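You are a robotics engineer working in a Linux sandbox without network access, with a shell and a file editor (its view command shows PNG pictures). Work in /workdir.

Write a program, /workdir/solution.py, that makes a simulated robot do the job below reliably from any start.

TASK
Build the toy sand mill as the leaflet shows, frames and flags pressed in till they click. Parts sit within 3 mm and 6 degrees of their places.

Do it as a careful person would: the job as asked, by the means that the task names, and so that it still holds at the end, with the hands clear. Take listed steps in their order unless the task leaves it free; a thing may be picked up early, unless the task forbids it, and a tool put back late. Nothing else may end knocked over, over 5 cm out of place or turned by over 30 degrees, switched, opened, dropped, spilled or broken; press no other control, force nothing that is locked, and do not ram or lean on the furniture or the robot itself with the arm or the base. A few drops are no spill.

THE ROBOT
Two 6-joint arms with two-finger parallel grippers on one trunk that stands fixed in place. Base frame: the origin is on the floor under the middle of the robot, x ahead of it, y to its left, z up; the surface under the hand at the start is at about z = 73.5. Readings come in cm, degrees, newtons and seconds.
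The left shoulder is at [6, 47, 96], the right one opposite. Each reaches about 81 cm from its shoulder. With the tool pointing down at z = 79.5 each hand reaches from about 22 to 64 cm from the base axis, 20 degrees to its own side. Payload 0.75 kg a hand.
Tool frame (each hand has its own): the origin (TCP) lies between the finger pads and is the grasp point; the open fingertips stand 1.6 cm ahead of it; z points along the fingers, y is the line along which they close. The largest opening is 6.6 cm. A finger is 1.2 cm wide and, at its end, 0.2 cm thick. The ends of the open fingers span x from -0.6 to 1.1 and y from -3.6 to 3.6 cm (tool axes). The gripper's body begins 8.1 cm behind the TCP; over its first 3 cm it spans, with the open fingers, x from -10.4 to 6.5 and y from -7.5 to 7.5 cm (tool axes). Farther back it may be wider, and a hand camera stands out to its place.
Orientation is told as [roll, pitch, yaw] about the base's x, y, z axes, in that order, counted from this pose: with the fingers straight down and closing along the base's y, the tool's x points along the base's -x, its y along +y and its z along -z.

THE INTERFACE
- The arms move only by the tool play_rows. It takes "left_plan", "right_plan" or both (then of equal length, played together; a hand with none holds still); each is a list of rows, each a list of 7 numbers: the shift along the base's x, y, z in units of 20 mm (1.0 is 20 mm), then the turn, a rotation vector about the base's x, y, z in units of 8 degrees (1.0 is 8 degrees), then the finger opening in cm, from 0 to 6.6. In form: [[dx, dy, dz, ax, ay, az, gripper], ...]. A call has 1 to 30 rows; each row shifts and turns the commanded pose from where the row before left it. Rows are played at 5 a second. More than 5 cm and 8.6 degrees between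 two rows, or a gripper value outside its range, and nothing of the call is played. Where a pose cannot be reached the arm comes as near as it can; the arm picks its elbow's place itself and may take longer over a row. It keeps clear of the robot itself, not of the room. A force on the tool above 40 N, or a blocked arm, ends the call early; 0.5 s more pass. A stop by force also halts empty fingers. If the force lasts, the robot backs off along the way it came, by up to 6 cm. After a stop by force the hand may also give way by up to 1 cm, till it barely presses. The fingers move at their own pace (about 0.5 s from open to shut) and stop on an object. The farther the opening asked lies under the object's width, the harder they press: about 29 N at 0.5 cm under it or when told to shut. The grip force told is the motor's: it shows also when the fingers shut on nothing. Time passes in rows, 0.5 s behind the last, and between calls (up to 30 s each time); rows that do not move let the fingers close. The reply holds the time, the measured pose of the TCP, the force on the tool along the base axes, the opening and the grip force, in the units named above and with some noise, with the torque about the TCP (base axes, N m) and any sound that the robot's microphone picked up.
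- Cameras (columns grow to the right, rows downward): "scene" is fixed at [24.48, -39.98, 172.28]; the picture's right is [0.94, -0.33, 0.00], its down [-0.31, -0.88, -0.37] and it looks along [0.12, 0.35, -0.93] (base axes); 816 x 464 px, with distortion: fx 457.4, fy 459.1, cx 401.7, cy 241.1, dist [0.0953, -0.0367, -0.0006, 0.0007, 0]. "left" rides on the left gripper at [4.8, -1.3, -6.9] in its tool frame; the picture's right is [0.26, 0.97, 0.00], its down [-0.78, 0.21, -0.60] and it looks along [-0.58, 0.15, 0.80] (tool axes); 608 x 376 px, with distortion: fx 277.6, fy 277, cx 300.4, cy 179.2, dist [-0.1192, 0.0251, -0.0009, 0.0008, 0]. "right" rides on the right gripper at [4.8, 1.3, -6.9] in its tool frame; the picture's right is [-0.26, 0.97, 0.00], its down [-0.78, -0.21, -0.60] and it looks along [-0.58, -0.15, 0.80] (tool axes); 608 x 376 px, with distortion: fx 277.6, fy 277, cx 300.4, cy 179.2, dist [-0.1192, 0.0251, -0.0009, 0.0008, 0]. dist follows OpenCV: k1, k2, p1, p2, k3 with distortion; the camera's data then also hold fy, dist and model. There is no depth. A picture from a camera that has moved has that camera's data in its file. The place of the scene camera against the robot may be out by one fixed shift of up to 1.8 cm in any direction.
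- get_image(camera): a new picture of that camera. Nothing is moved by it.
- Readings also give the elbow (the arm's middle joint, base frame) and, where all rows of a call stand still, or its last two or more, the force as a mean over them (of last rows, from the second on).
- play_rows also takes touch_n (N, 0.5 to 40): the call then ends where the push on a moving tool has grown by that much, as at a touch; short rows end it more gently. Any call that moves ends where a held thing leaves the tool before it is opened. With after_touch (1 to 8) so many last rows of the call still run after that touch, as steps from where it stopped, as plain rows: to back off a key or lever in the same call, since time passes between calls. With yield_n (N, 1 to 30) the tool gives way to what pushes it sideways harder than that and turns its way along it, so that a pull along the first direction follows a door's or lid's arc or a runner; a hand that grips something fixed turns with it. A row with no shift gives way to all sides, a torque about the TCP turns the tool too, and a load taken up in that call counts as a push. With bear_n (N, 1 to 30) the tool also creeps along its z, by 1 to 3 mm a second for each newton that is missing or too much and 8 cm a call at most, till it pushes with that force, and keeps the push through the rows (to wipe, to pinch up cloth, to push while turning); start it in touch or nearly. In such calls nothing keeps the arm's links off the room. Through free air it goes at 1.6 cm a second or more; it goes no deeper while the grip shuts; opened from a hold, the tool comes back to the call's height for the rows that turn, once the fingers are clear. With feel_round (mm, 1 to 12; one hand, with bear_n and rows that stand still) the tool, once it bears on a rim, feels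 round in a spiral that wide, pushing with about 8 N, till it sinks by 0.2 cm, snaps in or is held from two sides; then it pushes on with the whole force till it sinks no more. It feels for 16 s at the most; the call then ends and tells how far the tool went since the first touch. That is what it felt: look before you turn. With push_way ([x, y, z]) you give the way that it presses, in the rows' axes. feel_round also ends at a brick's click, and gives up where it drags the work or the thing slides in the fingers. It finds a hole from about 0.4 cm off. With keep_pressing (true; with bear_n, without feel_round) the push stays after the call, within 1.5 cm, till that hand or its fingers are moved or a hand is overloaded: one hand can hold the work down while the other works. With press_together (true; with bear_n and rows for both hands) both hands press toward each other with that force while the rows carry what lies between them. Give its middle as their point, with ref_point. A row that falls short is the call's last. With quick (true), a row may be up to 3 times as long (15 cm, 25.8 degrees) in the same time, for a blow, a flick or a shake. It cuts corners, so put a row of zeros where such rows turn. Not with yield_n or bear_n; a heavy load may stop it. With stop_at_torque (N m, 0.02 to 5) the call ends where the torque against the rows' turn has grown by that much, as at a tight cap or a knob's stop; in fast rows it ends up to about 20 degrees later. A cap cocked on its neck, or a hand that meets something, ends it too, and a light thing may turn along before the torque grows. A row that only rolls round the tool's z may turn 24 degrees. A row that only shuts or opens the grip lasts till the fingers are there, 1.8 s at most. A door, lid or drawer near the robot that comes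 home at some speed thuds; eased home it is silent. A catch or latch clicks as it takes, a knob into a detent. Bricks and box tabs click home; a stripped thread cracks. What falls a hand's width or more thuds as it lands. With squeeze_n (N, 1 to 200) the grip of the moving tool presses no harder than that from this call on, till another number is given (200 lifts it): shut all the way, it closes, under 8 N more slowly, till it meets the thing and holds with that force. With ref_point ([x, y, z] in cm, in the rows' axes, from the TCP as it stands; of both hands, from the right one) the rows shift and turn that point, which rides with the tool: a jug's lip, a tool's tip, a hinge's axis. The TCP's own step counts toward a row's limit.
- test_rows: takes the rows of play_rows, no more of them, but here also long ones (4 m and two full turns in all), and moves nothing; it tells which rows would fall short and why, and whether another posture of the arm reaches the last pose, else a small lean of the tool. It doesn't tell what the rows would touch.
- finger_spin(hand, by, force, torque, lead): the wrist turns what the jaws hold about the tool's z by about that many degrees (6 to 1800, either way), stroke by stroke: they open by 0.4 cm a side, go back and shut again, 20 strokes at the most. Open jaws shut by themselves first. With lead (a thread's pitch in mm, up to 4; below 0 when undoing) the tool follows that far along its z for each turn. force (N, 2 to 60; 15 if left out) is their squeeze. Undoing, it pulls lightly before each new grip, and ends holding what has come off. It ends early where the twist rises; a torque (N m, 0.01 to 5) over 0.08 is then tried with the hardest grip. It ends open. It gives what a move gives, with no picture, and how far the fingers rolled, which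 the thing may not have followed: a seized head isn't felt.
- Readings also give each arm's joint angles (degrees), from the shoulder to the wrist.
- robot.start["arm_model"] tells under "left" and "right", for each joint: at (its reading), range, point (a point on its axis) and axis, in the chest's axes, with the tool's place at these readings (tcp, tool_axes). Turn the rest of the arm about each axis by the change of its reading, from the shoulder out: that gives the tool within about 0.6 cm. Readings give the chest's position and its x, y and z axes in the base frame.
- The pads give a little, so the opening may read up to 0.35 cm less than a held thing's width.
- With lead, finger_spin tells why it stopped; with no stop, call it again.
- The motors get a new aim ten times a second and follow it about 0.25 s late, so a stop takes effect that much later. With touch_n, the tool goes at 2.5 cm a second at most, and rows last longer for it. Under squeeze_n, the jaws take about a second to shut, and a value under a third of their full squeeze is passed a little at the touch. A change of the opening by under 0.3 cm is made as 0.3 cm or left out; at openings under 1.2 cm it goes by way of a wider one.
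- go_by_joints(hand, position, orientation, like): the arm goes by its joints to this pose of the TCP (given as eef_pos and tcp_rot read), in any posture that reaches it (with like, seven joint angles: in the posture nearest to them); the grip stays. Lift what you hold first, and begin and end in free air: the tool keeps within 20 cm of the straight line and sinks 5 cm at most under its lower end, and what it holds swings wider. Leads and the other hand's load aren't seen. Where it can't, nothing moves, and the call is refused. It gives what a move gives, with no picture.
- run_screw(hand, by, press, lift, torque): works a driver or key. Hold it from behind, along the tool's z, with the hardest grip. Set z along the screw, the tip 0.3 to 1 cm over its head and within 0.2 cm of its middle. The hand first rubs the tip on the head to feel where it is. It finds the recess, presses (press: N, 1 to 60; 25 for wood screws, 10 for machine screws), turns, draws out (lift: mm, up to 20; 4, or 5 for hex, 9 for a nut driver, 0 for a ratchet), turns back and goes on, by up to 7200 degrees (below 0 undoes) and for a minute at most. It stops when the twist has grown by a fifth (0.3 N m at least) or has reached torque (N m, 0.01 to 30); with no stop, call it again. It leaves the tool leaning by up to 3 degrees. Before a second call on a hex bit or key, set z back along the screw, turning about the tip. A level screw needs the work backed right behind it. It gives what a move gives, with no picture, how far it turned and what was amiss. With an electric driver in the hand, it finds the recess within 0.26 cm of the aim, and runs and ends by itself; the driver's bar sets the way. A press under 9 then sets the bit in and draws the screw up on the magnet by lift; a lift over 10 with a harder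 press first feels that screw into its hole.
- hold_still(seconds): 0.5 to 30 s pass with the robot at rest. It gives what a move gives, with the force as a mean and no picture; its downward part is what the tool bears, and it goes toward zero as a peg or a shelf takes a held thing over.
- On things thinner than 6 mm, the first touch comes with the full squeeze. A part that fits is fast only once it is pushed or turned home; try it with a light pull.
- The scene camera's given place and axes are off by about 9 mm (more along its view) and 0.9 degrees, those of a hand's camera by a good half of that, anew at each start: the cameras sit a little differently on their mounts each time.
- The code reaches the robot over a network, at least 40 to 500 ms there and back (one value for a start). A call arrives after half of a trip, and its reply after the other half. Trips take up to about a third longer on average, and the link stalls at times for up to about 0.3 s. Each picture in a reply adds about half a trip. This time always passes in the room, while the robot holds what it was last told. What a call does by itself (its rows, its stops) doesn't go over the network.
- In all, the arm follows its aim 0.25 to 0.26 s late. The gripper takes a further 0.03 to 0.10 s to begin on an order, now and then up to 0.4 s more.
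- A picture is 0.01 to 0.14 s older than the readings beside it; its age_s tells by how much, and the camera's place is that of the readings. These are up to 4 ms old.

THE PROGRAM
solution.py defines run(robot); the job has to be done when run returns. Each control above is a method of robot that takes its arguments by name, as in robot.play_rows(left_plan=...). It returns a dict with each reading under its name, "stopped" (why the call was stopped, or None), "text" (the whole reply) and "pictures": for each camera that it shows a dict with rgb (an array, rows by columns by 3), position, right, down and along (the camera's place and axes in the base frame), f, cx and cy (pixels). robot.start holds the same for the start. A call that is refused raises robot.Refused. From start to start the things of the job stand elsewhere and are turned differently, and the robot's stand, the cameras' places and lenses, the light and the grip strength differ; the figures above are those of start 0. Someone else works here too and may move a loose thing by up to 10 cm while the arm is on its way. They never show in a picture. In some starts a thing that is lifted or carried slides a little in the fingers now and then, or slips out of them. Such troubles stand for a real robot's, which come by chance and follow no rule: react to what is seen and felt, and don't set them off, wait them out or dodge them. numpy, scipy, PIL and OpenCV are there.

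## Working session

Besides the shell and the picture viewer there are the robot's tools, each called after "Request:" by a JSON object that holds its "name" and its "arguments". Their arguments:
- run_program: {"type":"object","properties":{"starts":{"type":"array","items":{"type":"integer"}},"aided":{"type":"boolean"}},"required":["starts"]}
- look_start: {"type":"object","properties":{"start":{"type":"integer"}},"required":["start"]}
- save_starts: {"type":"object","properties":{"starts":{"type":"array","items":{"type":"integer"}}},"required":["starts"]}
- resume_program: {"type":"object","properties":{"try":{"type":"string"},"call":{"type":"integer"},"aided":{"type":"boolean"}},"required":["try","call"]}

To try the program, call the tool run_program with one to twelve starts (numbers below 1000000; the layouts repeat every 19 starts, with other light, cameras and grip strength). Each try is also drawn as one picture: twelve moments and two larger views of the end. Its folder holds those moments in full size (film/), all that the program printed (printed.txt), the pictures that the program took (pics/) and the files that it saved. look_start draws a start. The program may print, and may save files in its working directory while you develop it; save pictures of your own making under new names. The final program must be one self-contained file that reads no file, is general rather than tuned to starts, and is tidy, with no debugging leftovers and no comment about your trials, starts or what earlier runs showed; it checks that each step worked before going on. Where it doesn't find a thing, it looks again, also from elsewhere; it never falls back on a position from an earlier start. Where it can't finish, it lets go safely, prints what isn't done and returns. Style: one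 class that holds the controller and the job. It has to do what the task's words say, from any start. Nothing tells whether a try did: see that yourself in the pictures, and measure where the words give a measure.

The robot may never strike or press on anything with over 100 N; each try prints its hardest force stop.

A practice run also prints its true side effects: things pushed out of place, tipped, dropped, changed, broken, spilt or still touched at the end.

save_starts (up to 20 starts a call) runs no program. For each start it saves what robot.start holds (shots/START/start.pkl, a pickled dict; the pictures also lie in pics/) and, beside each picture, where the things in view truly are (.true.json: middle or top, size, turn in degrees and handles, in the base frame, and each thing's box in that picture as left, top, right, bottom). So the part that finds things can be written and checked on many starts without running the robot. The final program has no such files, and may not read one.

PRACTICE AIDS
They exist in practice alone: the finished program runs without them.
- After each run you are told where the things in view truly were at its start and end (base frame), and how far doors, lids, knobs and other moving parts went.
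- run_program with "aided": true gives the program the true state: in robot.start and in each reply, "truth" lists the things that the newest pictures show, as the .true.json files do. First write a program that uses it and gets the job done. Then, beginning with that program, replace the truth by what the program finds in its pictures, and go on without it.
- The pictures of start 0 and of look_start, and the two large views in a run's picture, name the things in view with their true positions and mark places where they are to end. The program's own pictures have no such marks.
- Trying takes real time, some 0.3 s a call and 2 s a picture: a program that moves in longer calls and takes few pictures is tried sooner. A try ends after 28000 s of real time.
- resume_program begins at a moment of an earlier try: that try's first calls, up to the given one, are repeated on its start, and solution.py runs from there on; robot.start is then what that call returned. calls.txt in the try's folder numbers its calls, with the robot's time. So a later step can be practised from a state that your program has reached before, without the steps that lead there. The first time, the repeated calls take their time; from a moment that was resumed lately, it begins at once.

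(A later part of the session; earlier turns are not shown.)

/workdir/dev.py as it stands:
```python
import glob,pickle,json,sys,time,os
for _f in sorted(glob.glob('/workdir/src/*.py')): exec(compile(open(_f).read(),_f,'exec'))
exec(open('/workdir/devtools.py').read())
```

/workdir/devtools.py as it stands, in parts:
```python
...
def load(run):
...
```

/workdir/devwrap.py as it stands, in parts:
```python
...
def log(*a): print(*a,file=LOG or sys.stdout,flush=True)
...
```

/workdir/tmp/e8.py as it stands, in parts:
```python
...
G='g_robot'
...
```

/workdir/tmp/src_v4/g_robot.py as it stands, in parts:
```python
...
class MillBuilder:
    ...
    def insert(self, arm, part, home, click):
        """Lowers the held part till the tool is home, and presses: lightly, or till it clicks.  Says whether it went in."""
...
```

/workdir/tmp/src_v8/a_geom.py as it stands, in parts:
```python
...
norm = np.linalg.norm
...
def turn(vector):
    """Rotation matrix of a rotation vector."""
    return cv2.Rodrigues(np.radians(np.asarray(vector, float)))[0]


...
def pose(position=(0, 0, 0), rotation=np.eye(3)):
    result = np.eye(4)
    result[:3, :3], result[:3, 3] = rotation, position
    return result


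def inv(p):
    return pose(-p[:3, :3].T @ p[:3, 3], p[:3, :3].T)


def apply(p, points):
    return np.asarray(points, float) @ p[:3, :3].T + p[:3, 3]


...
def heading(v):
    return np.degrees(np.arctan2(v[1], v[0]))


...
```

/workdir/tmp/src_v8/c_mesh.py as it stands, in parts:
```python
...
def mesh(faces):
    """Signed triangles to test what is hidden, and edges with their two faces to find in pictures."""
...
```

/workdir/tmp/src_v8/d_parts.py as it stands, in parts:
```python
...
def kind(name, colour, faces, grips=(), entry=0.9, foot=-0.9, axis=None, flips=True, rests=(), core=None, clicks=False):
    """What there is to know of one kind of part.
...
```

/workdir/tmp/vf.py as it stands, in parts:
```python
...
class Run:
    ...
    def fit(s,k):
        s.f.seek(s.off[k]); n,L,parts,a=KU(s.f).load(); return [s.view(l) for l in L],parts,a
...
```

```bash
cd /workdir && for r in 025_start60 025_start63 025_start64 025_start65 025_start67; do echo == $r; awk '/^STEP 11/,0' runs/$r/log.txt | grep -A12 '  lower.*True' | grep -E 'lower|nudge|fit#|placed' | cut -c1-210; done | tail -75
```

```text
  lower [895 t1342 cpu245] True [-0.03 -0.16  0.14]
  fit#168 sieve held s0.82 n105 [ 0.    0.   -0.01 -0.4   0.17  0.05] | base s0.41 [ 0.05 -0.02  0.01 -0.08 -0.07 -0.27] | views [0.82 0.7 ]
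    nudge [ 0.09  0.1   0.02  0.35 -0.23  0.12]
    nudge [-0.11 -0.17 -0.13 -0.35  0.19  0.25]
    nudge [-0.02 -0.07  0.04 -0.03  0.06 -0.07]
    nudge [ 0.05  0.07  0.05  0.17 -0.04 -0.08]
    nudge [ 0.03  0.05  0.    0.07 -0.04 -0.09]
  fit#169 sieve  s0.88 n121 [ 0.07  0.08 -0.07 -0.16 -0.26 -0.36] | base s0.50 [-0.01 -0.09 -0.   -0.03 -0.03  0.09] | views [0.84 0.69]
 placed [906 t1354 cpu248] sieve [0.04 0.37] [ 0.09  0.03 21.81] [   0.2   -0.4 -133.3] TRUE [-0.    0.14 22.5 ] y-16 t0 basin [35.3, 1.3, 74.3] -47.0
== 025_start63
  lower [944 t1497 cpu286] True [ 0.15 -0.14 -0.07]
  fit#182 funnel held s0.83 n128 [-0.   -0.    0.01  0.05  0.01 -0.69] | base s0.85 [-0.08  0.06 -0.04  0.19  0.24  0.18] | views [0.72 0.83]
    nudge [ 0.01  0.03 -0.05  0.44 -0.48 -0.08]
  fit#183 funnel  s0.91 n148 [ 0.01  0.12 -0.1   2.01  0.52 -0.06] | base s0.75 [-0.05 -0.01 -0.03  0.11  0.14 -0.08] | views [0.73 0.85]
 placed [951 t1504 cpu288] funnel [0.08 1.79] [ 0.03  0.11 17.81] [  1.   -1.3 137.1] TRUE [ 0.14  0.15 19.3 ] y-140 t0 basin [35.1, -3.6, 74.3] -47.0
  fit#184 sieve  s1.00 n86 [0.03 0.1  0.18 0.07 1.04 0.1 ] | views [1.]
  fit#185 sieve  s1.00 n86 [0.03 0.1  0.18 0.12 1.02 0.49] | views [1.]
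  fit#186 sieve  s1.00 n208 [-0.01  0.01 -0.05 -0.46 -0.28 -1.16] | views [1. 1.]
    nudge [ 0.04  0.05  0.26 -0.13 -0.89 -0.07]
  lower [1010 t1595 cpu297] True [-0.06  0.01 -0.01]
  fit#195 sieve held s0.96 n108 [-0.01 -0.01  0.02  0.01  0.06 -0.31] | base s0.91 [ 0.04 -0.05 -0.02 -0.02 -0.11 -0.  ] | views [0.82 0.84]
    nudge [-0.09  0.08  0.05  0.11 -0.08  0.05]
    nudge [-0.02 -0.1   0.07 -0.07  0.05 -0.05]
    nudge [ 0.01 -0.04  0.07 -0.07  0.05 -0.06]
  fit#196 sieve  s0.96 n135 [-0.01 -0.01  0.02 -0.16 -0.04 -1.03] | base s0.88 [-0.06 -0.03 -0.03  0.07  0.04  0.05] | views [0.82 0.82]
 placed [1019 t1605 cpu300] sieve [0.09 0.08] [-0.05  0.01 21.83] [-0.1  0.  45.9] TRUE [ 0.07  0.07 22.5 ] y-68 t0 basin [35.1, -3.6, 74.3] -47.0
== 025_start64
  lower [736 t1250 cpu199] True [ 0.05 -0.13 -0.14]
  fit#138 funnel held s0.88 n149 [ 0.01 -0.    0.01  0.02  0.12 -0.66] | base s0.87 [ 0.05 -0.05 -0.   -0.18 -0.16 -0.07] | views [0.78 0.81]
    nudge [-0.1  -0.08 -0.04  0.21 -0.25 -0.  ]
    nudge [-0.1  -0.07 -0.12  0.17 -0.16 -0.  ]
    nudge [-0.14 -0.07 -0.15  0.17 -0.16 -0.  ]
  fit#139 funnel  s0.96 n163 [ 0.02 -0.   -0.21  1.42  0.76  1.85] | base s0.82 [-0.02 -0.07 -0.04 -0.05  0.   -0.12] | views [0.81 0.81]
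 placed [745 t1261 cpu202] funnel [0.06 1.48] [ 0.05  0.05 17.83] [  1.1  -0.6 124. ] TRUE [ 0.14  0.14 19.3 ] y86 t0 basin [35.3, -9.9, 74.3] -46.0
  fit#140 sieve  s1.00 n89 [-0.17  0.07  0.27 -1.1  -0.33  0.45] | views [1.]
  fit#141 sieve  s1.00 n89 [-0.17  0.07  0.27 -1.08 -0.31  0.35] | views [1.]
  lower [777 t1319 cpu207] True [ 0.16 -0.26  0.09]
  fit#147 sieve held s0.86 n123 [ 0.    0.   -0.01  0.04  0.05 -0.08] | base s0.80 [-0.04 -0.03 -0.   -0.03  0.11 -0.16] | views [0.87 0.84]
    nudge [-0.05  0.02 -0.    0.07 -0.09  0.13]
  fit#148 sieve  s0.92 n120 [ 0.03 -0.04 -0.06 -0.31 -0.45  0.49] | base s0.78 [ 0.01 -0.04  0.01 -0.06 -0.02 -0.18] | views [0.85 0.84]
 placed [784 t1327 cpu209] sieve [0.02 0.61] [ 0.08 -0.02 21.83] [   0.4   -0.7 -147.1] TRUE [ 0.21  0.07 22.5 ] y-165 t0 basin [35.3, -9.9, 74.3] -46.0
== 025_start65
  lower [678 t955 cpu190] True [ 0.06  0.09 -0.16]
  fit#136 funnel held s0.84 n157 [-0.   -0.    0.   -0.01 -0.05 -0.9 ] | base s0.94 [-0.01  0.02  0.03 -0.17 -0.02  0.08] | views [0.8  0.84]
    nudge [-0.02  0.01  0.04 -0.35  0.18 -0.16]
  fit#137 funnel  s0.89 n162 [-0.01  0.14 -0.04  0.75  0.47 -0.31] | base s0.96 [-0.01 -0.08  0.01  0.1   0.09 -0.17] | views [0.83 0.88]
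 placed [685 t961 cpu192] funnel [0.1  1.31] [ 0.01  0.13 17.8 ] [  0.8  -1.  136.7] TRUE [ 0.07  0.21 19.3 ] y42 t0 basin [36.6, -3.8, 74.3] -46.0
  fit#138 sieve  s1.00 n94 [-0.1  -0.01  0.42 -0.38  0.59 -0.44] | views [1.]
  fit#139 sieve  s1.00 n94 [-0.1  -0.01  0.41 -0.32  0.63  0.38] | views [1.]
  fit#140 sieve  s1.00 n229 [-0.01  0.07  0.02  0.45 -0.03 -0.57] | views [1. 1.]
    nudge [-0.08  0.13  0.02 -0.05 -0.33 -0.13]
  lower [742 t1039 cpu202] True [ 0.16 -0.09 -0.05]
  fit#149 sieve held s0.91 n127 [-0.   -0.   -0.01 -0.14  0.    0.56] | base s0.86 [-0.01  0.02  0.06  0.02 -0.    0.06] | views [0.85 0.77]
    nudge [ 0.03 -0.02 -0.01  0.22 -0.2   0.3 ]
  fit#150 sieve  s0.98 n139 [ 0.04  0.08 -0.08  0.3  -0.47  1.35] | base s0.84 [-0.   -0.09 -0.02  0.02 -0.01 -0.36] | views [0.87 0.81]
 placed [749 t1045 cpu205] sieve [0.02 0.5 ] [ 0.    0.08 21.83] [   0.8   -0.  -177.2] TRUE [ 0.07  0.21 22.5 ] y-173 t0 basin [36.6, -3.8, 74.3] -46.0
== 025_start67
  lower [799 t1081 cpu213] True [ 0.19 -0.23 -0.11]
  fit#165 funnel held s0.77 n108 [-0.   -0.    0.    0.1  -0.06  0.11] | base s0.85 [-0.04  0.08 -0.02  0.33  0.15 -0.95] | views [0.77 0.7 ]
    nudge [-0.03 -0.14 -0.03  0.32 -0.13  0.14]
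    nudge [ 0.03 -0.05 -0.14  0.32 -0.13  0.03]
  fit#166 funnel  s0.88 n141 [ 0.06 -0.   -0.22  0.48  0.42  0.35] | base s0.91 [ 0.06 -0.24  0.05 -0.49 -0.21  0.26] | views [0.81 0.73]
 placed [807 t1088 cpu215] funnel [0.02 0.41] [ 0.    0.02 17.81] [  0.2   0.2 150.4] TRUE [ 0.07 -0.07 19.3 ] y70 t0 basin [35.0, 1.2, 74.3] -44.0
  fit#167 sieve  s1.00 n93 [-0.04  0.05 -0.11  0.27  0.19  0.14] | views [1.]
  fit#168 sieve  s1.00 n93 [-0.04  0.05 -0.11  0.28  0.19  0.66] | views [1.]
  fit#169 sieve  s0.92 n172 [ 0.14 -0.03  0.01  0.32 -0.18 -0.1 ] | views [1.   0.85]
  lower [864 t1176 cpu226] True [ 0.33 -0.17 -0.03]
  fit#178 sieve held s0.69 n95 [ 0.01  0.   -0.02 -0.81  0.38 -1.58] | base s0.38 [-0.01 -0.13  0.   -0.27 -0.01  0.47] | views [0.75 0.75]
    nudge [-0.08  0.08  0.03  0.3  -0.5  -0.49]
    nudge [-0.09  0.07  0.01  0.29 -0.49 -0.28]
    nudge [-0.13  0.13 -0.07  0.29 -0.49 -0.28]
    nudge [-0.11  0.19 -0.02  0.29 -0.49 -0.29]
    nudge [ 0.01  0.08 -0.04  0.29 -0.49 -0.29]
  fit#179 sieve  s0.78 n119 [ 0.04 -0.07 -0.11  0.08 -0.34 -0.45] | base s0.12 [-0.01 -0.02  0.01  0.14  0.07 -0.04] | views [0.78 0.73]
 placed [875 t1186 cpu229] sieve [0.1 0.5] [ 0.09 -0.13 21.81] [   0.2   -0.7 -165.8] TRUE [ 0.21 -0.22 22.5 ] y92 t0 basin [35.0, 1.2, 74.3] -44.0
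```

```bash
cd /workdir && cat > tmp/off2.py <<'E'
import sys; sys.path.insert(0,'tmp')
from vf import *
import re
rows={'funnel':[],'sieve':[]}
for d in sorted(sum((glob.glob('runs/%s*'%a) for a in sys.argv[1:]),[])):
    L=open(d+'/log.txt').read().split('\n')
    if not any(l.startswith(' placed') and 'sieve' in l for l in L): continue
    r=Run(d[5:])
    for k,par in (('funnel','white deck'),('sieve','funnel')):
        i=[i for i,l in enumerate(L) if l.startswith(' placed') and k in l][-1]
        j=max(j for j in range(i) if L[j].startswith('  fit#')); n=int(L[j].split()[0][4:])
        V,P,A=r.fit(n); p=P[-1]; q=[x for x in P if x.kind.name==par][0]
        before=(p.pose[:3,3]-apply(q.pose,apply(inv(q.seat),[0,0,p.pose[2,3]])))[:2]; qb=q.pose[:2,3]
        fit(V,P,*A)
        after=(p.pose[:3,3]-apply(q.pose,apply(inv(q.seat),[0,0,p.pose[2,3]])))[:2]
        mid=(apply(p.pose,p.kind.mesh.middle)-apply(q.pose,q.kind.mesh.middle))[:2]
        tr=r.G[V[-1].pic][2]['truth']; T={NAMES.get(t['name'],t['name']):t for t in tr}
        if k not in T or par not in T: continue
        Rb=P[0].pose[:3,:3]
        true=((np.array(T[k]['centre'])-T[par]['centre'])@Rb)[:2]
        tool=V[-1].tools[V[-1].arm.hand]
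        rows[k].append(np.r_[before,after,mid,true,qb])
        print(d[5:],k,V[-1].arm.hand[0],'yaw%4.0f'%(heading(tool[:,1])-90),'bef',before,'aft',after,'mid',mid,'true',true,'parent',qb,'tilt',np.degrees(p.pose[:2,2]).round(1))
for k,R in rows.items():
    R=np.array(R); rms=lambda a:np.sqrt((a**2).mean(0))
    print(k,'mean',R.mean(0),'rms',rms(R),'bef-true',rms(R[:,:2]-R[:,6:8]),'aft-true',rms(R[:,2:4]-R[:,6:8]),'mid-true',rms(R[:,4:6]-R[:,6:8]),'aft-bef',rms(R[:,2:4]-R[:,:2]))
E
python tmp/off2.py 023 024 025 > tmp/o.txt; grep funnel tmp/o.txt | cut -c1-190; tail -1 tmp/o.txt
```

```text
023_start10 funnel r yaw-226 bef [-0.04  0.08] aft [-0.08 -0.  ] mid [-0.08  0.01] true [0.   0.02] parent [ 0.03 -0.06] tilt [0.1 0.2]
023_start18 funnel r yaw-228 bef [0.01 0.04] aft [-0.04  0.09] mid [-0.04  0.08] true [-0.08  0.06] parent [-0.01  0.01] tilt [ 0.2 -0.7]
023_start19 funnel r yaw-227 bef [0.02 0.02] aft [-0.06 -0.03] mid [-0.06 -0.03] true [ 0.   -0.14] parent [ 0.03 -0.04] tilt [ 0.  -0.3]
023_start34 funnel r yaw-236 bef [-0.04  0.  ] aft [-0.04  0.1 ] mid [-0.03  0.1 ] true [-0.05  0.08] parent [ 0.02 -0.03] tilt [ 0.1 -0.1]
023_start35 funnel r yaw-227 bef [0.   0.04] aft [-0.08  0.09] mid [-0.07  0.07] true [-0.07  0.07] parent [-0.01  0.01] tilt [ 0.6 -0.9]
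023_start39 funnel r yaw-229 bef [0.01 0.01] aft [-0.03 -0.01] mid [-0.03 -0.03] true [ 0.07 -0.06] parent [ 0.01 -0.04] tilt [ 0.  -0.9]
023_start40 funnel r yaw-241 bef [-0.01  0.04] aft [0.01 0.1 ] mid [0.02 0.08] true [0.07 0.07] parent [-0.03 -0.05] tilt [ 0.5 -0.9]
023_start41 funnel r yaw-222 bef [-0.01  0.09] aft [0.   0.04] mid [-0.    0.03] true [0.08 0.08] parent [ 0.02 -0.07] tilt [ 0.  -0.2]
023_start44 funnel r yaw-238 bef [-0.02 -0.  ] aft [ 0.01 -0.02] mid [ 0.02 -0.03] true [-0.    0.01] parent [ 0.03 -0.07] tilt [ 0.5 -0.5]
024_start24 funnel r yaw-239 bef [-0.01  0.07] aft [-0.07  0.11] mid [-0.06  0.1 ] true [-0.07  0.06] parent [ 0.02 -0.03] tilt [ 0.2 -0.4]
024_start26 funnel r yaw-233 bef [-0.05  0.02] aft [ 0.04 -0.01] mid [ 0.04 -0.02] true [ 0. -0.] parent [ 0.   -0.03] tilt [ 0.2 -0.4]
024_start28 funnel r yaw-232 bef [0.04 0.02] aft [ 0.   -0.03] mid [ 0.01 -0.04] true [0.07 0.07] parent [-0.05 -0.  ] tilt [ 0.4 -0.5]
024_start31 funnel r yaw-221 bef [0.02 0.08] aft [0.03 0.  ] mid [ 0.04 -0.  ] true [ 0.09 -0.06] parent [-0.   -0.06] tilt [ 0.4 -0.5]
024_start32 funnel r yaw-234 bef [-0.05  0.07] aft [-0.04 -0.01] mid [-0.04  0.  ] true [-0.08 -0.06] parent [ 0.02 -0.07] tilt [0.  0.2]
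024_start33 funnel r yaw-217 bef [ 0.01 -0.02] aft [ 0.07 -0.03] mid [ 0.07 -0.03] true [ 0.16 -0.  ] parent [-0.04  0.03] tilt [ 0.1 -0.2]
024_start36 funnel r yaw -48 bef [ 0.01 -0.12] aft [ 0.02 -0.06] mid [ 0.01 -0.07] true [ 0.01 -0.01] parent [-0.03  0.02] tilt [-0.  -0.1]
024_start46 funnel r yaw-237 bef [-0.03  0.05] aft [0.05 0.07] mid [0.05 0.07] true [-0.01  0.01] parent [ 0.04 -0.07] tilt [ 0.  -0.2]
024_start57 funnel r yaw-224 bef [0.02 0.03] aft [-0.06 -0.  ] mid [-0.04 -0.02] true [0. 0.] parent [-0.   -0.06] tilt [ 0.7 -0.8]
024_start58 funnel r yaw-245 bef [-0.01 -0.02] aft [-0.   -0.05] mid [ 0.01 -0.07] true [0.01 0.  ] parent [-0.02 -0.  ] tilt [ 0.6 -1. ]
024_start80 funnel r yaw-244 bef [-0.03  0.07] aft [0.01 0.09] mid [0.02 0.08] true [0.08 0.07] parent [ 0.02 -0.05] tilt [ 0.4 -0.8]
025_start59 funnel r yaw-251 bef [0.03 0.06] aft [-0.03  0.11] mid [-0.01  0.08] true [ 0.01 -0.01] parent [ 0.01 -0.01] tilt [ 0.7 -1.2]
025_start60 funnel r yaw-237 bef [-0.01 -0.03] aft [0.09 0.06] mid [0.09 0.04] true [0.09 0.07] parent [-0.03  0.02] tilt [ 0.2 -0.8]
025_start63 funnel r yaw-232 bef [-0.03 -0.05] aft [0.   0.11] mid [0.01 0.08] true [0.06 0.07] parent [0.05 0.03] tilt [ 0.4 -1.2]
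025_start64 funnel r yaw-245 bef [0.03 0.06] aft [0.03 0.05] mid [0.04 0.03] true [0.07 0.07] parent [ 0.   -0.02] tilt [ 0.6 -0.8]
025_start65 funnel r yaw-229 bef [-0.   -0.01] aft [-0.01  0.13] mid [-0.01  0.11] true [-0.   -0.01] parent [0.03 0.01] tilt [ 0.3 -1. ]
025_start67 funnel r yaw-214 bef [-0.08  0.08] aft [-0.02  0.02] mid [-0.02  0.02] true [-0. -0.] parent [ 0.03 -0.06] tilt [0.2 0.1]
025_start69 funnel r yaw-222 bef [-0.01 -0.01] aft [0.01 0.1 ] mid [0.01 0.08] true [ 0.02 -0.01] parent [0.01 0.01] tilt [ 0.1 -0.9]
025_start73 funnel r yaw-222 bef [ 0.02 -0.08] aft [-0.02 -0.01] mid [-0.01 -0.02] true [-0. -0.] parent [-0.05  0.03] tilt [ 0.8 -0.6]
funnel mean [-0.01  0.02 -0.01  0.04 -0.    0.03  0.02  0.02  0.   -0.02] rms [0.03 0.06 0.04 0.07 0.04 0.06 0.06 0.06 0.03 0.04] bef-true [0.06 0.07] aft-true [0.05 0.06] mid-true [0.05 0.0
sieve mean [-0.02  0.01 -0.01  0.01 -0.02  0.02 -0.   -0.02  0.01  0.01] rms [0.04 0.06 0.05 0.04 0.06 0.04 0.07 0.05 0.03 0.04] bef-true [0.09 0.06] aft-true [0.05 0.05] mid-true [0.05 0.06] aft-bef [0.07 0.06]
```

```bash
cd /workdir && cat > tmp/off3.py <<'E'
import sys; sys.path.insert(0,'tmp')
from vf import *
ks=['green deck','white deck','funnel','sieve']; ALL=[]
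for d in sorted(sum((glob.glob('runs/%s*'%a) for a in sys.argv[1:]),[])):
    L=open(d+'/log.txt').read().split('\n')
    if not any(l.startswith(' placed') and 'sieve' in l for l in L): continue
    R=load(d[5:]); out=[]
    for k in ('funnel','sieve'):
        i=[l for l in L if l.startswith(' placed') and k in l][-1]; n=int(i.split('[')[1].split()[0])
        T={}
        for nm,kw,o in R[n-1:n+1]:
            for t in o.get('truth',[]): T[NAMES.get(t['name'],t['name'])]=t
        if not all(x in T for x in ks[:3]+['basin']): out=None; break
        b=pose(np.array(T['basin']['centre']),turn(Z*T['basin']['yaw']))
        out.append([apply(inv(b),T[x]['centre'])[:2] if x in T and (k=='sieve' or x!='sieve') else np.zeros(2) for x in ks])
    if out:
        ALL.append(out); o=np.array(out); print(d[5:],'after funnel: deck',o[0,1],'fun',o[0,2],'| end: green',o[1,0],'deck',o[1,1],'fun',o[1,2],'sieve',o[1,3],'%.2f'%norm(o[1,3]))
A=np.array(ALL); print(np.sqrt((A**2).mean(0)).reshape(2,-1))
E
python tmp/off3.py 023 024 025 | cut -c1-200
```

```text
023_start10 after funnel: deck [ 0.   -0.14] fun [ 0.   -0.14] | end: green [-0.07 -0.07] deck [ 0.   -0.14] fun [ 0.   -0.14] sieve [ 0.   -0.14] 0.14
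023_start18 after funnel: deck [-0.07  0.07] fun [-0.14  0.14] | end: green [-0.  0.] deck [-0.07  0.07] fun [-0.14  0.14] sieve [-0.14  0.14] 0.20
023_start19 after funnel: deck [0. 0.] fun [ 0.   -0.14] | end: green [0. 0.] deck [0. 0.] fun [ 0.   -0.14] sieve [-0.07 -0.07] 0.10
023_start34 after funnel: deck [0. 0.] fun [-0.07  0.07] | end: green [-0.07  0.07] deck [0. 0.] fun [-0.07  0.07] sieve [0. 0.] 0.00
023_start35 after funnel: deck [-0.14  0.  ] fun [-0.21  0.07] | end: green [-0.07  0.07] deck [-0.14  0.  ] fun [-0.21  0.07] sieve [-0.21  0.07] 0.22
023_start39 after funnel: deck [0. 0.] fun [ 0.07 -0.07] | end: green [0. 0.] deck [0. 0.] fun [0. 0.] sieve [-0.07 -0.07] 0.10
023_start40 after funnel: deck [-0.07  0.07] fun [0.   0.14] | end: green [0. 0.] deck [-0.07  0.07] fun [0.07 0.07] sieve [0.07 0.07] 0.10
023_start41 after funnel: deck [ 0.07 -0.07] fun [0.14 0.  ] | end: green [0. 0.] deck [ 0.07 -0.07] fun [ 0.07 -0.07] sieve [ 0.07 -0.07] 0.10
023_start44 after funnel: deck [ 0.14 -0.14] fun [ 0.14 -0.14] | end: green [ 0.07 -0.07] deck [ 0.14 -0.14] fun [ 0.14 -0.14] sieve [ 0.14 -0.14] 0.20
024_start24 after funnel: deck [-0.  0.] fun [-0.07  0.07] | end: green [0.07 0.07] deck [-0.  0.] fun [-0.07  0.07] sieve [-0.14  0.  ] 0.14
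024_start26 after funnel: deck [ 0.07 -0.07] fun [ 0.07 -0.07] | end: green [ 0.07 -0.07] deck [ 0.07 -0.07] fun [ 0.07 -0.07] sieve [ 0.14 -0.14] 0.20
024_start28 after funnel: deck [-0.07  0.07] fun [-0.    0.14] | end: green [0. 0.] deck [-0.07  0.07] fun [-0.    0.14] sieve [-0.15  0.14] 0.20
024_start31 after funnel: deck [ 0.   -0.14] fun [ 0.07 -0.21] | end: green [ 0.   -0.14] deck [ 0.   -0.14] fun [ 0.07 -0.21] sieve [-0.07 -0.21] 0.22
024_start32 after funnel: deck [ 0.07 -0.07] fun [ 0.   -0.14] | end: green [ 0.07 -0.07] deck [ 0.07 -0.07] fun [-0.07 -0.07] sieve [-0.14 -0.  ] 0.14
024_start33 after funnel: deck [-0.14 -0.  ] fun [ 0. -0.] | end: green [-0.07  0.07] deck [-0.14 -0.  ] fun [-0.07  0.07] sieve [-0.07  0.07] 0.10
024_start36 after funnel: deck [0.07 0.07] fun [0.07 0.07] | end: green [0.07 0.07] deck [0.07 0.07] fun [0.07 0.07] sieve [0.14 0.  ] 0.14
024_start46 after funnel: deck [ 0.14 -0.14] fun [ 0.14 -0.14] | end: green [ 0.07 -0.07] deck [ 0.14 -0.14] fun [ 0.14 -0.14] sieve [ 0.28 -0.15] 0.32
024_start57 after funnel: deck [-0.07 -0.21] fun [-0.07 -0.21] | end: green [-0.07 -0.07] deck [-0.07 -0.21] fun [-0.07 -0.21] sieve [-0.21 -0.22] 0.30
024_start58 after funnel: deck [0.07 0.07] fun [0.07 0.07] | end: green [0.07 0.07] deck [0.07 0.07] fun [0.07 0.07] sieve [0.07 0.07] 0.10
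024_start80 after funnel: deck [ 0.07 -0.07] fun [0.14 0.  ] | end: green [0. 0.] deck [ 0.07 -0.07] fun [0.14 0.  ] sieve [0.14 0.  ] 0.14
025_start59 after funnel: deck [-0.01  0.14] fun [-0.01  0.14] | end: green [-0.01  0.14] deck [-0.01  0.14] fun [-0.01  0.14] sieve [-0.08  0.07] 0.10
025_start60 after funnel: deck [-0.07  0.07] fun [-0.    0.14] | end: green [-0.  0.] deck [-0.07  0.07] fun [-0.    0.14] sieve [-0.    0.14] 0.14
025_start63 after funnel: deck [0.07 0.07] fun [0.14 0.15] | end: green [0. 0.] deck [0.07 0.07] fun [0.14 0.15] sieve [0.07 0.07] 0.10
025_start64 after funnel: deck [0.07 0.07] fun [0.14 0.14] | end: green [0.07 0.07] deck [0.07 0.07] fun [0.21 0.07] sieve [0.21 0.07] 0.22
025_start65 after funnel: deck [0.07 0.21] fun [0.07 0.21] | end: green [-0.    0.14] deck [-0.    0.14] fun [0.07 0.21] sieve [0.07 0.21] 0.22
025_start67 after funnel: deck [ 0.07 -0.07] fun [ 0.07 -0.07] | end: green [ 0. -0.] deck [ 0.07 -0.07] fun [ 0.14 -0.14] sieve [ 0.21 -0.22] 0.30
025_start69 after funnel: deck [-0.    0.14] fun [-0.    0.14] | end: green [0. 0.] deck [-0.    0.14] fun [-0.    0.14] sieve [0.07 0.21] 0.22
025_start73 after funnel: deck [-0.07 -0.07] fun [-0.07 -0.07] | end: green [0. 0.] deck [-0.07 -0.07] fun [-0.07 -0.07] sieve [ 0.   -0.14] 0.14
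[[0.05 0.07 0.08 0.1  0.09 0.13 0.   0.  ]
 [0.05 0.07 0.07 0.1  0.1  0.12 0.13 0.13]]
```

```bash
cd /workdir && sed -n '/^def visible_edges/,$p' src/e_vision.py
```

```text
def visible_edges(view, parts, spacing=4.0):
    """For each part, points on the edges that the camera sees, in the part's own axes."""
    relatives = [inv(view.pose) @ place_of(part, view) for part in parts]
    screens = [screen_of(part.kind.mesh, relative) for part, relative in zip(parts, relatives)]
    cores = [screen_of(part.kind.core, relative) for part, relative in zip(parts, relatives) if part.kind.core]
    found = []
    for part, relative, screen in zip(parts, relatives, screens):
        shape = part.kind.mesh
        first, second = screen.front[shape.first], screen.front[shape.second]
        edges = np.flatnonzero((first != second) & shape.convex | first & second & shape.sharp)
        start = np.where(first[edges, None], shape.start[edges], shape.end[edges])
        run = np.where(first[edges, None], shape.end[edges], shape.start[edges]) - start
        ends = project(view, apply(relative, np.array([start, start + run])))
        length = np.minimum(norm(ends[1] - ends[0], axis=1), 600) + 1e-9
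        total = np.cumsum(length)
        marks = np.arange(spacing / 2, length.sum() - 1e-6, spacing)
        index = np.searchsorted(total, marks)
        points = start[index] + run[index] * (1 - (total[index] - marks) / length[index])[:, None]
        along, rim = unit(run[index]), (first != second)[edges][index]
        seen = apply(relative, points)
        pixels = project(view, seen)
        keep = np.flatnonzero((seen[:, 2] > 2) & in_picture(view, pixels) & (sample(view.unsure, pixels) < 0.5))
        for other in screens + cores + view.screens:
            keep = keep[~behind(other, seen[keep])]
        points, along, rim, seen = points[keep], along[keep], rim[keep], seen[keep]
        beside = 30 * (seen + unit(np.cross(seen, along @ relative[:3, :3].T)) * seen[:, 2:] * 2.5 / view.focal[0])
        outline = rim.copy()
        for other, cover in zip(parts, screens):
            if other.kind.colour in ALIKE.get(part.kind.colour, (part.kind.colour,)):
                outline[outline] = ~behind(cover, beside[outline])
        if part.kind.core:
            outline[outline] = ~behind(screen_of(part.kind.core, relative), beside[outline])
        found.append(SimpleNamespace(part=part, points=points, along=along, rim=rim, outline=outline))
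    return found


def edge_pixels(view, part, points, along):
    """Pixels of edge points and the edges' outward normals in the picture."""
    relative = inv(view.pose) @ place_of(part, view)
    pixels = project(view, apply(relative, points))
    tangent = unit(project(view, apply(relative, points + 0.01 * along)) - pixels)
    return pixels, np.c_[-tangent[:, 1], tangent[:, 0]]


def best_peak(response, steps, reach):
    """Place and height of each row's best local maximum, nearer ones preferred."""
    left, middle, right = response[:, :-2], response[:, 1:-1], response[:, 2:]
    steps = steps[1:-1]
    merit = np.where((middle >= left) & (middle > right), middle, 0) * np.exp(-0.7 * (steps / reach) ** 2)
    rows, best = np.arange(len(merit)), merit.argmax(1)
    a, b, c = left[rows, best], middle[rows, best], right[rows, best]
    fraction = np.clip(0.5 * (a - c) / np.minimum(a - 2 * b + c, -1e-9), -0.5, 0.5)
    return steps[best] + fraction * (steps[1] - steps[0]), np.where(merit[rows, best] > 0, b, 0)


def colour_steps(view, colour, pixels, normals, reach):
    """Distance along each normal to where the part's colour ends, with a weight."""
    steps = np.arange(-reach - 3.0, reach + 4.0)
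    line = pixels[:, None] + normals[:, None] * steps[:, None]
    mask = sample(colour_mask(view, colour), line)
    beyond = np.maximum(mask, sample(view.unsure, line))
    response = 0.6 * (mask[:, 1:-3] - beyond[:, 3:-1]) + 0.4 * (mask[:, :-4] - beyond[:, 4:])
    distance, height = best_peak(response, steps[2:-2], reach)
    return distance, soft(height - 0.4, 0.4)


def sharp_steps(view, colour, pixels, normals, rim, reach):
    """Distance along each normal to the nearest clear edge on the part's colour, with a weight."""
    steps = np.arange(-reach - 1.0, reach + 1.1, 0.5)
    line = pixels[:, None] + normals[:, None] * steps[:, None]
    tangents = np.c_[normals[:, 1], -normals[:, 0]][:, None]
    colours = sum(sample(view.image, line + k * tangents) for k in (-1.2, 0, 1.2)) / 3
    colours = cv2.GaussianBlur(colours, (5, 1), 0.9, borderType=cv2.BORDER_REPLICATE)
    distance, height = best_peak(norm(colours[:, 2:] - colours[:, :-2], axis=2), steps[1:-1], reach)
    mask = colour_mask(view, colour)
    inner, outer = (pixels + normals * (distance[:, None] + k) for k in (-2.0, 2.0))
    belongs = np.maximum(sample(mask, inner), sample(mask, outer) * ~rim)
    return distance, soft(belongs - 0.35, 0.4) * soft(height - 0.055, 0.07) * np.where(rim, 1.0, 0.6)


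def loosen(each, shift, rotation, prior=None):
    """Frees a view or a part for the next fit, with these spreads, each one number or three."""
    each.prior = each.pose if prior is None else prior
    each.stiffness = np.diag(1 / np.r_[np.broadcast_to(shift, 3), np.broadcast_to(rotation, 3)] ** 2)


def measure(view, edges, reach):
    """Where the picture shows the edges of one part.  What is very near the camera is measured in larger pixels."""
    part = edges.part
    by_colour = reach > 4 and part.kind.colour != "white"
    pick = edges.outline if by_colour else np.ones(len(edges.points), bool)
    points = edges.points[pick]
    if not len(points):
        return None
    pixels, normals = edge_pixels(view, part, points, edges.along[pick])
    zoom = np.maximum(7 / apply(inv(view.pose) @ place_of(part, view), points)[:, 2:], 1)
    if by_colour:
        distance, weight = colour_steps(view, part.kind.colour, pixels, zoom * normals, reach)
    else:
        distance, weight = sharp_steps(view, part.kind.colour, pixels, zoom * normals, edges.rim[pick], reach)
    return SimpleNamespace(view=view, part=part, points=points, normals=normals / zoom, weight=weight, error=distance,
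                           outline=edges.outline[pick], target=pixels + zoom * normals * distance[:, None])


def adjust(free, matches, scale):
    """One robust Gauss-Newton step for the free poses.  Returns their information matrix."""
    slot = {id(each): slice(6 * k, 6 * k + 6) for k, each in enumerate(free)}
    matrix, vector = np.zeros((6 * len(free), 6 * len(free))), np.zeros(6 * len(free))
    for each in free:
        matrix[slot[id(each)], slot[id(each)]] = each.stiffness
        vector[slot[id(each)]] = each.stiffness @ offset(each.pose, each.prior)
    for match in matches:
        view, part = match.view, match.part
        world = apply(place_of(part, view), match.points)
        pixels = pixels_of(view, world[None] + np.vstack([0 * Z, 0.01 * np.eye(3)])[:, None])
        slope = ((pixels[1:] - pixels[0]) * match.normals).sum(2).T / 0.01
        match.error = ((match.target - pixels[0]) * match.normals).sum(1)
        weight = match.weight / (1 + (match.error / scale) ** 2) ** 2 / scale ** 2
        blocks = []
        for each, outer, sign in ((part, carrier_of(part, view), 1), (part.base, pose(), 1), (view, pose(), -1)):
            if id(each) in slot:
                lever = np.radians(np.cross(world - (outer @ each.pose)[:3, 3], slope))
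                blocks.append((slot[id(each)], sign * np.c_[slope @ outer[:3, :3], lever @ outer[:3, :3]]))
        for rows, a in blocks:
            vector[rows] += a.T @ (weight * match.error)
            for columns, b in blocks:
                matrix[rows, columns] += a.T @ (weight[:, None] * b)
    step = np.linalg.solve(matrix, vector)
    for each in free:
        each.pose = moved(each.pose, *step[slot[id(each)]].reshape(2, 3))
    return matrix


def fit(views, parts, reaches=(12, 7, 4, 2.5, 2), spacing=4.0):
    """Moves the loosened views and parts till the meshes' edges lie on those in the pictures.

    Leaves in each view and part `support`, the count of its outline points that were found, `score`,
    their share, and `detail`, a like measure for the inner edges.  The loosened ones also get
    `spread`, the covariance of their pose.
    """
    free = [each for each in (*views, *parts) if each.stiffness is not None]
    for reach in reaches:
        matches = [measure(view, edges, reach) for view in views for edges in visible_edges(view, parts, spacing)]
        matches = [match for match in matches if match]
        for factor in (1.0, 0.7, 0.55):
            matrix = adjust(free, matches, reach * factor)
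    spread = np.linalg.inv(matrix)
    for k, each in enumerate(free):
        each.spread, each.stiffness = spread[6 * k:6 * k + 6, 6 * k:6 * k + 6], None
    for each in (*views, *parts):
        own = [match for match in matches if match.view is each or match.part is each]
        found = np.concatenate([[]] + [(m.weight > 0.3) & (np.abs(m.error) < 1.2) for m in own])
        outline = np.concatenate([[]] + [m.outline for m in own])
        each.support = found @ outline
        each.score, each.detail = np.array([each.support, (found - 0.3) @ (1 - outline)]) / max(outline.sum(), 8)


def best_shift(view, edge_sets, reach):
    """The shift in pixels that lays the outlines best on their colours."""
    steps = np.arange(-reach, reach + 1, 2.0)
    shifts = np.stack(np.meshgrid(steps, steps), -1).reshape(-1, 1, 2)
    merit = np.zeros(len(shifts))
    for edges in edge_sets:
        pick = edges.outline
        pixels, normals = edge_pixels(view, edges.part, edges.points[pick], edges.along[pick])
        mask = colour_mask(view, edges.part.kind.colour)
        merit += (sample(mask, shifts + pixels - 3 * normals) - sample(mask, shifts + pixels + 3 * normals)).sum(1)
    return shifts[((merit + 1) * (1 - 0.15 * (norm(shifts[:, 0], axis=1) / max(reach, 1)) ** 2)).argmax(), 0]
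```

```bash
cd /workdir && cat > tmp/off4.py <<'E'
import sys; sys.path.insert(0,'tmp')
from vf import *
OUT=[]
for d in sorted(sum((glob.glob('runs/%s*'%a) for a in sys.argv[1:]),[])):
    L=open(d+'/log.txt').read().split('\n')
    if not any(l.startswith(' placed') and 'sieve' in l for l in L): continue
    r=Run(d[5:])
    for k,par in (('green deck','red frame'),('white deck','orange frame'),('funnel','white deck'),('sieve','funnel')):
        i=[i for i,l in enumerate(L) if l.startswith(' placed') and k in l][-1]
        js=[j for j in range(i) if L[j].startswith('  fit#') and '| base' in L[j] and k in L[j]][-4:]
        for m,j in enumerate(js):
            n=int(L[j].split()[0][4:]); res=[]
            for sig in (.08,.2,.5):
                V,P,A=r.fit(n); q=[x for x in P if x.kind.name==par]
                for x in P[1:-1]:
                    x.stiffness[0,0]=x.stiffness[1,1]=1/(sig*max(x.seat[2,3],2)/17 if sig>.1 else sig)**2
                fit(V,P,*A); res.append(np.mean([apply(x.pose,x.kind.mesh.middle)[:2] for x in q],0))
            tr=r.G[V[-1].pic][2]['truth']+r.G[V[0].pic][2]['truth']; T={t['name']:t for t in tr}
            B=[t for t in T.values() if 'basin' in t['name']]; Q=[t['centre'] for t in T.values() if NAMES.get(t['name'])==par]
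            if not B or len(Q)!=len(q): continue
            true=apply(inv(pose(B[0]['centre'],turn(Z*B[0]['yaw']))),np.mean(Q,0))[:2]
            OUT.append((d[5:],k,m-len(js),true,np.array(res),P[0].score,len(V)))
pickle.dump(OUT,open('tmp/off4.pkl','wb'))
E
time python tmp/off4.py 023 024 025; cat > tmp/off5.py <<'E'
import pickle,numpy as np
np.set_printoptions(precision=3,suppress=True)
O=pickle.load(open('tmp/off4.pkl','rb'))
for k in ('green deck','white deck','funnel','sieve'):
    o=[x for x in O if x[1]==k]; T=np.array([x[3] for x in o]); S=np.array([x[4] for x in o]); print(k,len(o),'true rms',np.sqrt((T**2).mean(0)))
    for s in range(S.shape[1]):
        e=S[:,s]-T; runs=sorted({x[0] for x in o}); em=np.array([e[[x[0]==r for x in o]].mean(0) for r in runs])
        print('  prior',s,'bias',e.mean(0),'rms',np.sqrt((e**2).mean(0)),'avg rms',np.sqrt((em**2).mean(0)),'corr',np.array([np.corrcoef(S[:,s,a],T[:,a])[0,1] for a in (0,1)]),'slope',np.array([np.polyfit(S[:,s,a],T[:,a],1)[0] for a in (0,1)]))
E
python tmp/off5.py
```

```text
Still running in the background as job /tmp/bash_jobs.1000/f90e6f752afe (pid 1366).
```

```bash
cd /workdir && grep -n -B14 -A6 'stopped short' runs/025_start69/log.txt | cut -c1-260 | head -60; cat runs/025_start69/printed.txt | head -20 | cut -c1-400
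```

```text
513-  lower [545 t831 cpu175] True [0.16 0.1  0.18]
514- placed [547 t836 cpu175] flag [0.14 0.26] [ 41.37 -52.02  74.26] [-71.  -70.6  68.3] TRUE [39.21 -9.78  3.1 ] y-137 t93 [ 5.23  0.09 21.2 ] y0 t0 basin [35.3, -4.2, 74.3] -46.0
515- plan [547 t836 cpu180] flag [ 38.06 -51.05  74.13] right [ 38.6 -52.2  74.7] yaw-180 tilt-47 roll-15 w 0.6 via [10.  -4.2  2.1] [  -0.   -0. -135.]
516-  travel [549 t849 cpu180] r [ 41.2 -50.5  86.3] yaw-150 tilt-10 roll0 q [ -9.   7. 123.   9.  42. 134.] err 0.1 0.5
517-  fit#102 flag  s0.93 n100 [-0.06  0.08  0.15 -5.66 -2.15 -0.16] | views [0.93]
518-  fit#103 flag  s0.86 n91 [-0.07  0.07  0.09 -4.13 -2.2  -0.34] | views [0.86]
519-   route not clear r [ 37.6 -52.7  78.7] yaw-179 tilt-49 roll-15
520-  travel [552 t859 cpu181] r [ 37.6 -52.7  78.7] yaw-179 tilt-49 roll-15 q [-30.  23. 154. 135.  48.  22.] err 0.3 0.6
521-  fit#104 flag  s0.91 n213 [ 0.2  -0.12 -0.01 -5.06 -0.75 -0.46] | views [0.89 0.92]
522-    nudge [ 0.31 -0.11  0.34 -0.64 -1.78 -0.51]
523-    nudge [ 0.03  0.09  0.03 -0.36 -0.72 -0.1 ]
524-    nudge [ 0.21  0.04  0.26 -0.51 -1.51 -0.19]
525-    nudge [ 0.32  0.01  0.25 -0.58 -1.59 -0.05]
526-  !! [558 t866 cpu181] ['stopped in row 2 (right hand): the force on the tool passed its limit at 42 N (the readings are from after the stop); the commanded pose is now the measured one']
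527:MISHAP [559 t867 cpu181] the right arm stopped short: stopped in row 2 (right hand): the force on the tool passed its limit at 42 N (the readings are from after the stop); the commanded pose is now the measured one
528- plan [559 t867 cpu187] flag [ 38.3  -50.92  74.04] right [ 39.2 -52.2  75.4] yaw1 tilt50 roll15 w 0.6 via [10.  -4.2  2.1] [  0.   0. 180.]
529-   route not clear r [ 33.7 -46.9  87.3] yaw-29 tilt-0 roll0
530-  travel [561 t881 cpu188] r [ 33.7 -46.9  87.3] yaw-29 tilt-0 roll0 q [  0.  -3. 132.  -0.  51.  29.] err 0.2 0.1
531-  fit#105 flag  s0.97 n106 [-0.28  0.19  0.2  -2.13  5.13 -0.79] | views [0.97]
532-  fit#106 flag  s0.88 n92 [-0.24  0.15  0.09  1.48  3.21  0.39] | views [0.88]
533-  travel [563 t886 cpu188] r [ 37.7 -52.6  79.6] yaw-1 tilt45 roll15 q [ -27.   17.  153.  131.   40. -148.] err 0.3 0.3
[775 t1204 cpu222] 1:DROP2; 7:DROP2; 10:right arm stopped short: stopped in r; 10:DROP3; 12:DROP3
```

```bash
cd /workdir && tail -5 /tmp/bash_jobs.1000/f90e6f752afe/stderr; head -20 /tmp/bash_jobs.1000/f90e6f752afe/stderr; cat /tmp/bash_jobs.1000/f90e6f752afe/stdout
```

```text
Traceback (most recent call last):
  File "/workdir/tmp/off5.py", line 6, in <module>
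    for s in range(S.shape[1]):
                   ~~~~~~~^^^
IndexError: tuple index out of range

real	15m42.563s
user	25m32.361s
sys	0m2.912s
/workdir/tmp/off5.py:5: RuntimeWarning: Mean of empty slice.
  o=[x for x in O if x[1]==k]; T=np.array([x[3] for x in o]); S=np.array([x[4] for x in o]); print(k,len(o),'true rms',np.sqrt((T**2).mean(0)))
numpy/_core/_methods.py:144: RuntimeWarning: invalid value encountered in scalar divide
  ret = ret.dtype.type(ret / rcount)
Traceback (most recent call last):
  File "/workdir/tmp/off5.py", line 6, in <module>
    for s in range(S.shape[1]):
                   ~~~~~~~^^^
IndexError: tuple index out of range
green deck 0 true rms nan
```

```bash
cd /workdir && python - <<'E'
exec(open('dev.py').read())
R=load('025_start69')
for i in range(549,561):
    n,kw,o=R[i]; print(i,n,o.get('right_eef_pos'),o.get('right_wrist_force'),o.get('right_moment'),o.get('right_joint angles'),o.get('right_width'))
E
```

```text
549 play_rows [40.85, -50.73, 86.04] [0.1, -0.9, 2.6] [0.01, 0.2, 0.01] [-9.4, 6.5, 0.0, 123.8, 8.6, 41.8, 133.8] 6.55
550 get_image None None None None None
551 play_rows [40.84, -50.7, 85.94] [-1.9, -0.2, 1.8] [0.01, 0.18, 0.02] [-9.3, 6.6, 0.0, 123.9, 8.6, 41.7, 133.8] 6.55
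552 play_rows [36.89, -52.4, 78.31] [-0.9, 1.2, 3.7] [-0.06, 0.22, -0.01] [-29.7, 23.2, 0.0, 154.3, 134.2, 47.8, 21.8] 3.56
553 get_image None None None None None
554 play_rows [38.69, -52.01, 76.4] [-3.0, 2.3, 4.6] [-0.07, 0.28, 0.06] [-26.7, 28.8, 0.0, 150.1, 137.1, 48.6, 21.4] 2.16
555 play_rows [38.96, -52.19, 76.68] [2.2, -1.1, -2.1] [-0.04, 0.27, 0.07] [-26.7, 28.8, 0.0, 150.1, 137.8, 49.5, 20.7] 2.16
556 play_rows [38.07, -51.77, 75.74] [3.7, -2.6, 2.8] [-0.02, 0.25, 0.05] [-26.8, 30.9, 0.0, 151.0, 139.1, 51.1, 18.6] 2.16
557 play_rows [37.97, -51.74, 75.07] [-4.1, 0.0, 6.5] [-0.05, 0.2, 0.05] [-26.8, 32.9, 0.0, 150.8, 140.0, 52.3, 17.4] 2.16
558 play_rows [38.04, -52.04, 75.13] [-1.8, -2.5, 9.2] [-0.16, 2.13, 0.34] [-27.3, 33.0, 0.0, 150.8, 140.2, 53.0, 17.8] 2.16
559 go_by_joints [38.04, -52.08, 75.13] [1.2, -2.8, 6.8] [-0.21, 1.78, 0.18] [-27.3, 33.0, 0.0, 150.8, 140.3, 53.0, 17.9] 2.16
560 play_rows [30.34, -47.16, 92.97] [-5.9, -0.2, -0.5] [0.02, 0.27, -0.04] [0.2, -15.6, 0.0, 132.4, -0.8, 63.4, 28.8] 6.61
```

```bash
cd /workdir && sed -i "s/for k in ('green deck','white deck','funnel','sieve'):/for k in ('funnel','sieve'):/" tmp/off5.py && python tmp/off5.py; grep -n -A22 'DROP' runs/025_start66/log.txt | cut -c1-200 | head -40; grep -n -A16 'DROP' runs/025_start62/log.txt | cut -c1-200 | tail -18
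```

```text
funnel 112 true rms [0.07  0.093]
  prior 0 bias [-0.004 -0.016] rms [0.058 0.077] avg rms [0.052 0.074] corr [0.65  0.719] slope [1.971 2.392]
  prior 1 bias [-0.005 -0.036] rms [0.051 0.071] avg rms [0.043 0.067] corr [0.697 0.791] slope [1.097 1.45 ]
  prior 2 bias [ 0.003 -0.037] rms [0.054 0.067] avg rms [0.044 0.06 ] corr [0.682 0.798] slope [0.744 1.052]
sieve 112 true rms [0.094 0.126]
  prior 0 bias [-0.016 -0.015] rms [0.069 0.102] avg rms [0.067 0.1  ] corr [0.776 0.745] slope [1.989 2.45 ]
  prior 1 bias [-0.012 -0.025] rms [0.055 0.086] avg rms [0.05  0.082] corr [0.829 0.823] slope [1.286 1.63 ]
  prior 2 bias [-0.019 -0.02 ] rms [0.056 0.073] avg rms [0.043 0.063] corr [0.816 0.83 ] slope [0.913 1.061]
140:MISHAP [142 t218 cpu96] DROP4
141-  travel [146 t226 cpu97] l [42.6 19.2 97.1] yaw-34 tilt-0 roll0 q [37. 21. 78. -0. 81.  4.] err 0.4 0.3
142-  travel [148 t228 cpu97] l [44.2  9.2 97.1] yaw21 tilt-0 roll0 q [45. 40. 47. -0. 93. 66.] err 0.1 0.3
143-  search red frame ('m0.91 d0.35', array([45.93, 20.88, 75.24]), 91)
144- plan [149 t228 cpu99] red frame [45.93 20.88 75.24] left [43.1 22.4 76.3] yaw148 tilt-41 roll-17 w 4.4 direct
145-  travel [150 t236 cpu99] l [50.3 23.3 86.3] yaw-167 tilt-0 roll0 q [  28.   35.   75.   -0.   69. -138.] err 0.1 0.3
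146-  fit#28 red frame  s0.87 n130 [0.08 0.08 0.04 1.58 0.59 0.1 ] | views [0.87]
147-  fit#29 red frame  s0.87 n131 [0.07 0.08 0.03 1.57 0.62 0.08] | views [0.87]
148- plan [151 t236 cpu101] red frame [46.01 20.95 75.36] left [43.1 22.4 76.4] yaw148 tilt-39 roll-18 w 4.4 direct
149-  travel [152 t238 cpu101] l [50.3 23.3 86.5] yaw-167 tilt-0 roll0 q [  28.   35.   76.   -0.   69. -139.] err 0.1 0.3
150-  fit#30 red frame  s0.89 n131 [-0.    0.02  0.05 -0.22 -0.45  0.29] | views [0.89]
151-  fit#31 red frame  s0.90 n132 [-0.    0.02  0.05 -0.15 -0.34  0.23] | views [0.9]
152- plan [153 t238 cpu102] red frame [45.99 20.96 75.38] left [43.1 22.4 76.4] yaw148 tilt-40 roll-18 w 4.4 direct
153-  travel [154 t241 cpu103] l [50.3 23.4 86.5] yaw-167 tilt-0 roll0 q [  28.   35.   76.    0.   69. -139.] err 0.1 0.2
154-  fit#32 red frame  s0.88 n134 [-0.06  0.1  -0.02 -0.03  0.22 -0.11] | views [0.88]
155-  fit#33 red frame  s0.89 n135 [-0.06  0.1  -0.02 -0.01  0.23 -0.11] | views [0.89]
156-MISHAP [155 t241 cpu103] the red frame looks different each time
157-  travel [156 t247 cpu104] l [35.5 24.3 97.1] yaw-33 tilt-0 roll0 q [ 37.   5. 101.   0.  74.   4.] err 0.2 0.3
158-  travel [158 t249 cpu104] l [39.3 12.3 97.1] yaw37 tilt-0 roll0 q [46. 25. 72.  0. 83. 83.] err 0.1 0.5
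159-  search red frame ('m0.84 d0.34', array([46.06, 20.77, 75.2 ]), 91)
160- plan [159 t249 cpu107] red frame [46.06 20.77 75.2 ] left [43.2 22.2 76.4] yaw148 tilt-41 roll-19 w 4.4 direct
161-  travel [160 t258 cpu107] l [50.4 23.2 86.3] yaw-167 tilt-0 roll0 q [  28.   36.   75.   -0.   69. -138.] err 0.1 0.2
162-  fit#34 red frame  s0.89 n132 [ 0.14  0.1  -0.03 -0.59  1.48  0.21] | views [0.89]
--
407:MISHAP [425 t580 cpu138] DROP3
408-  travel [428 t587 cpu139] l [29.3 20.4 99.6] yaw-44 tilt-10 roll0 q [49.  6. 94.  1. 89.  4.] err 0.3 0.6
409-  travel [430 t590 cpu139] l [27.5 11.  98.1] yaw26 tilt-0 roll0 q [59. 13. 88. -0. 79. 85.] err 0.1 0.3
410-  search white deck ('m0.58 d0.33', array([35.8 , 17.7 , 74.45]), 14)
411-MISHAP [431 t590 cpu142] the white deck cannot be taken to its place from where it seems to lie
412-  travel [432 t597 cpu143] l [29.4 20.  99.6] yaw-45 tilt-10 roll0 q [49.  7. 93.  1. 89.  4.] err 0.3 0.4
413-  travel [434 t599 cpu143] l [27.6 10.6 98.1] yaw25 tilt-0 roll0 q [59. 13. 87. -0. 79. 85.] err 0.1 0.2
414-  search white deck ('m0.59 d0.36', array([35.66, 17.69, 74.47]), 13)
415-MISHAP [435 t599 cpu147] the white deck cannot be taken to its place from where it seems to lie
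416-  travel [436 t607 cpu148] l [29.2 20.  99.6] yaw-45 tilt-10 roll0 q [49.  7. 93.  1. 89.  4.] err 0.3 0.6
417-  travel [438 t610 cpu148] l [27.4 10.6 98.1] yaw25 tilt-0 roll0 q [60. 14. 87. -0. 79. 85.] err 0.2 0.2
418-  search white deck ('m0.57 d0.35', array([35.71, 17.65, 74.48]), 13)
419-MISHAP [439 t610 cpu152] the white deck cannot be taken to its place from where it seems to lie
420-  travel [440 t617 cpu153] l [29.3 20.  99.6] yaw-45 tilt-10 roll0 q [49.  7. 93.  1. 89.  4.] err 0.3 0.2
421-  travel [442 t620 cpu153] l [27.5 10.6 98.1] yaw25 tilt-0 roll0 q [59. 14. 87. -0. 79. 84.] err 0.2 0.5
422-  search white deck ('m0.66 d0.37', array([35.88, 18.06, 74.39]), 11)
423-MISHAP [443 t620 cpu158] the white deck cannot be taken to its place from where it seems to lie
```

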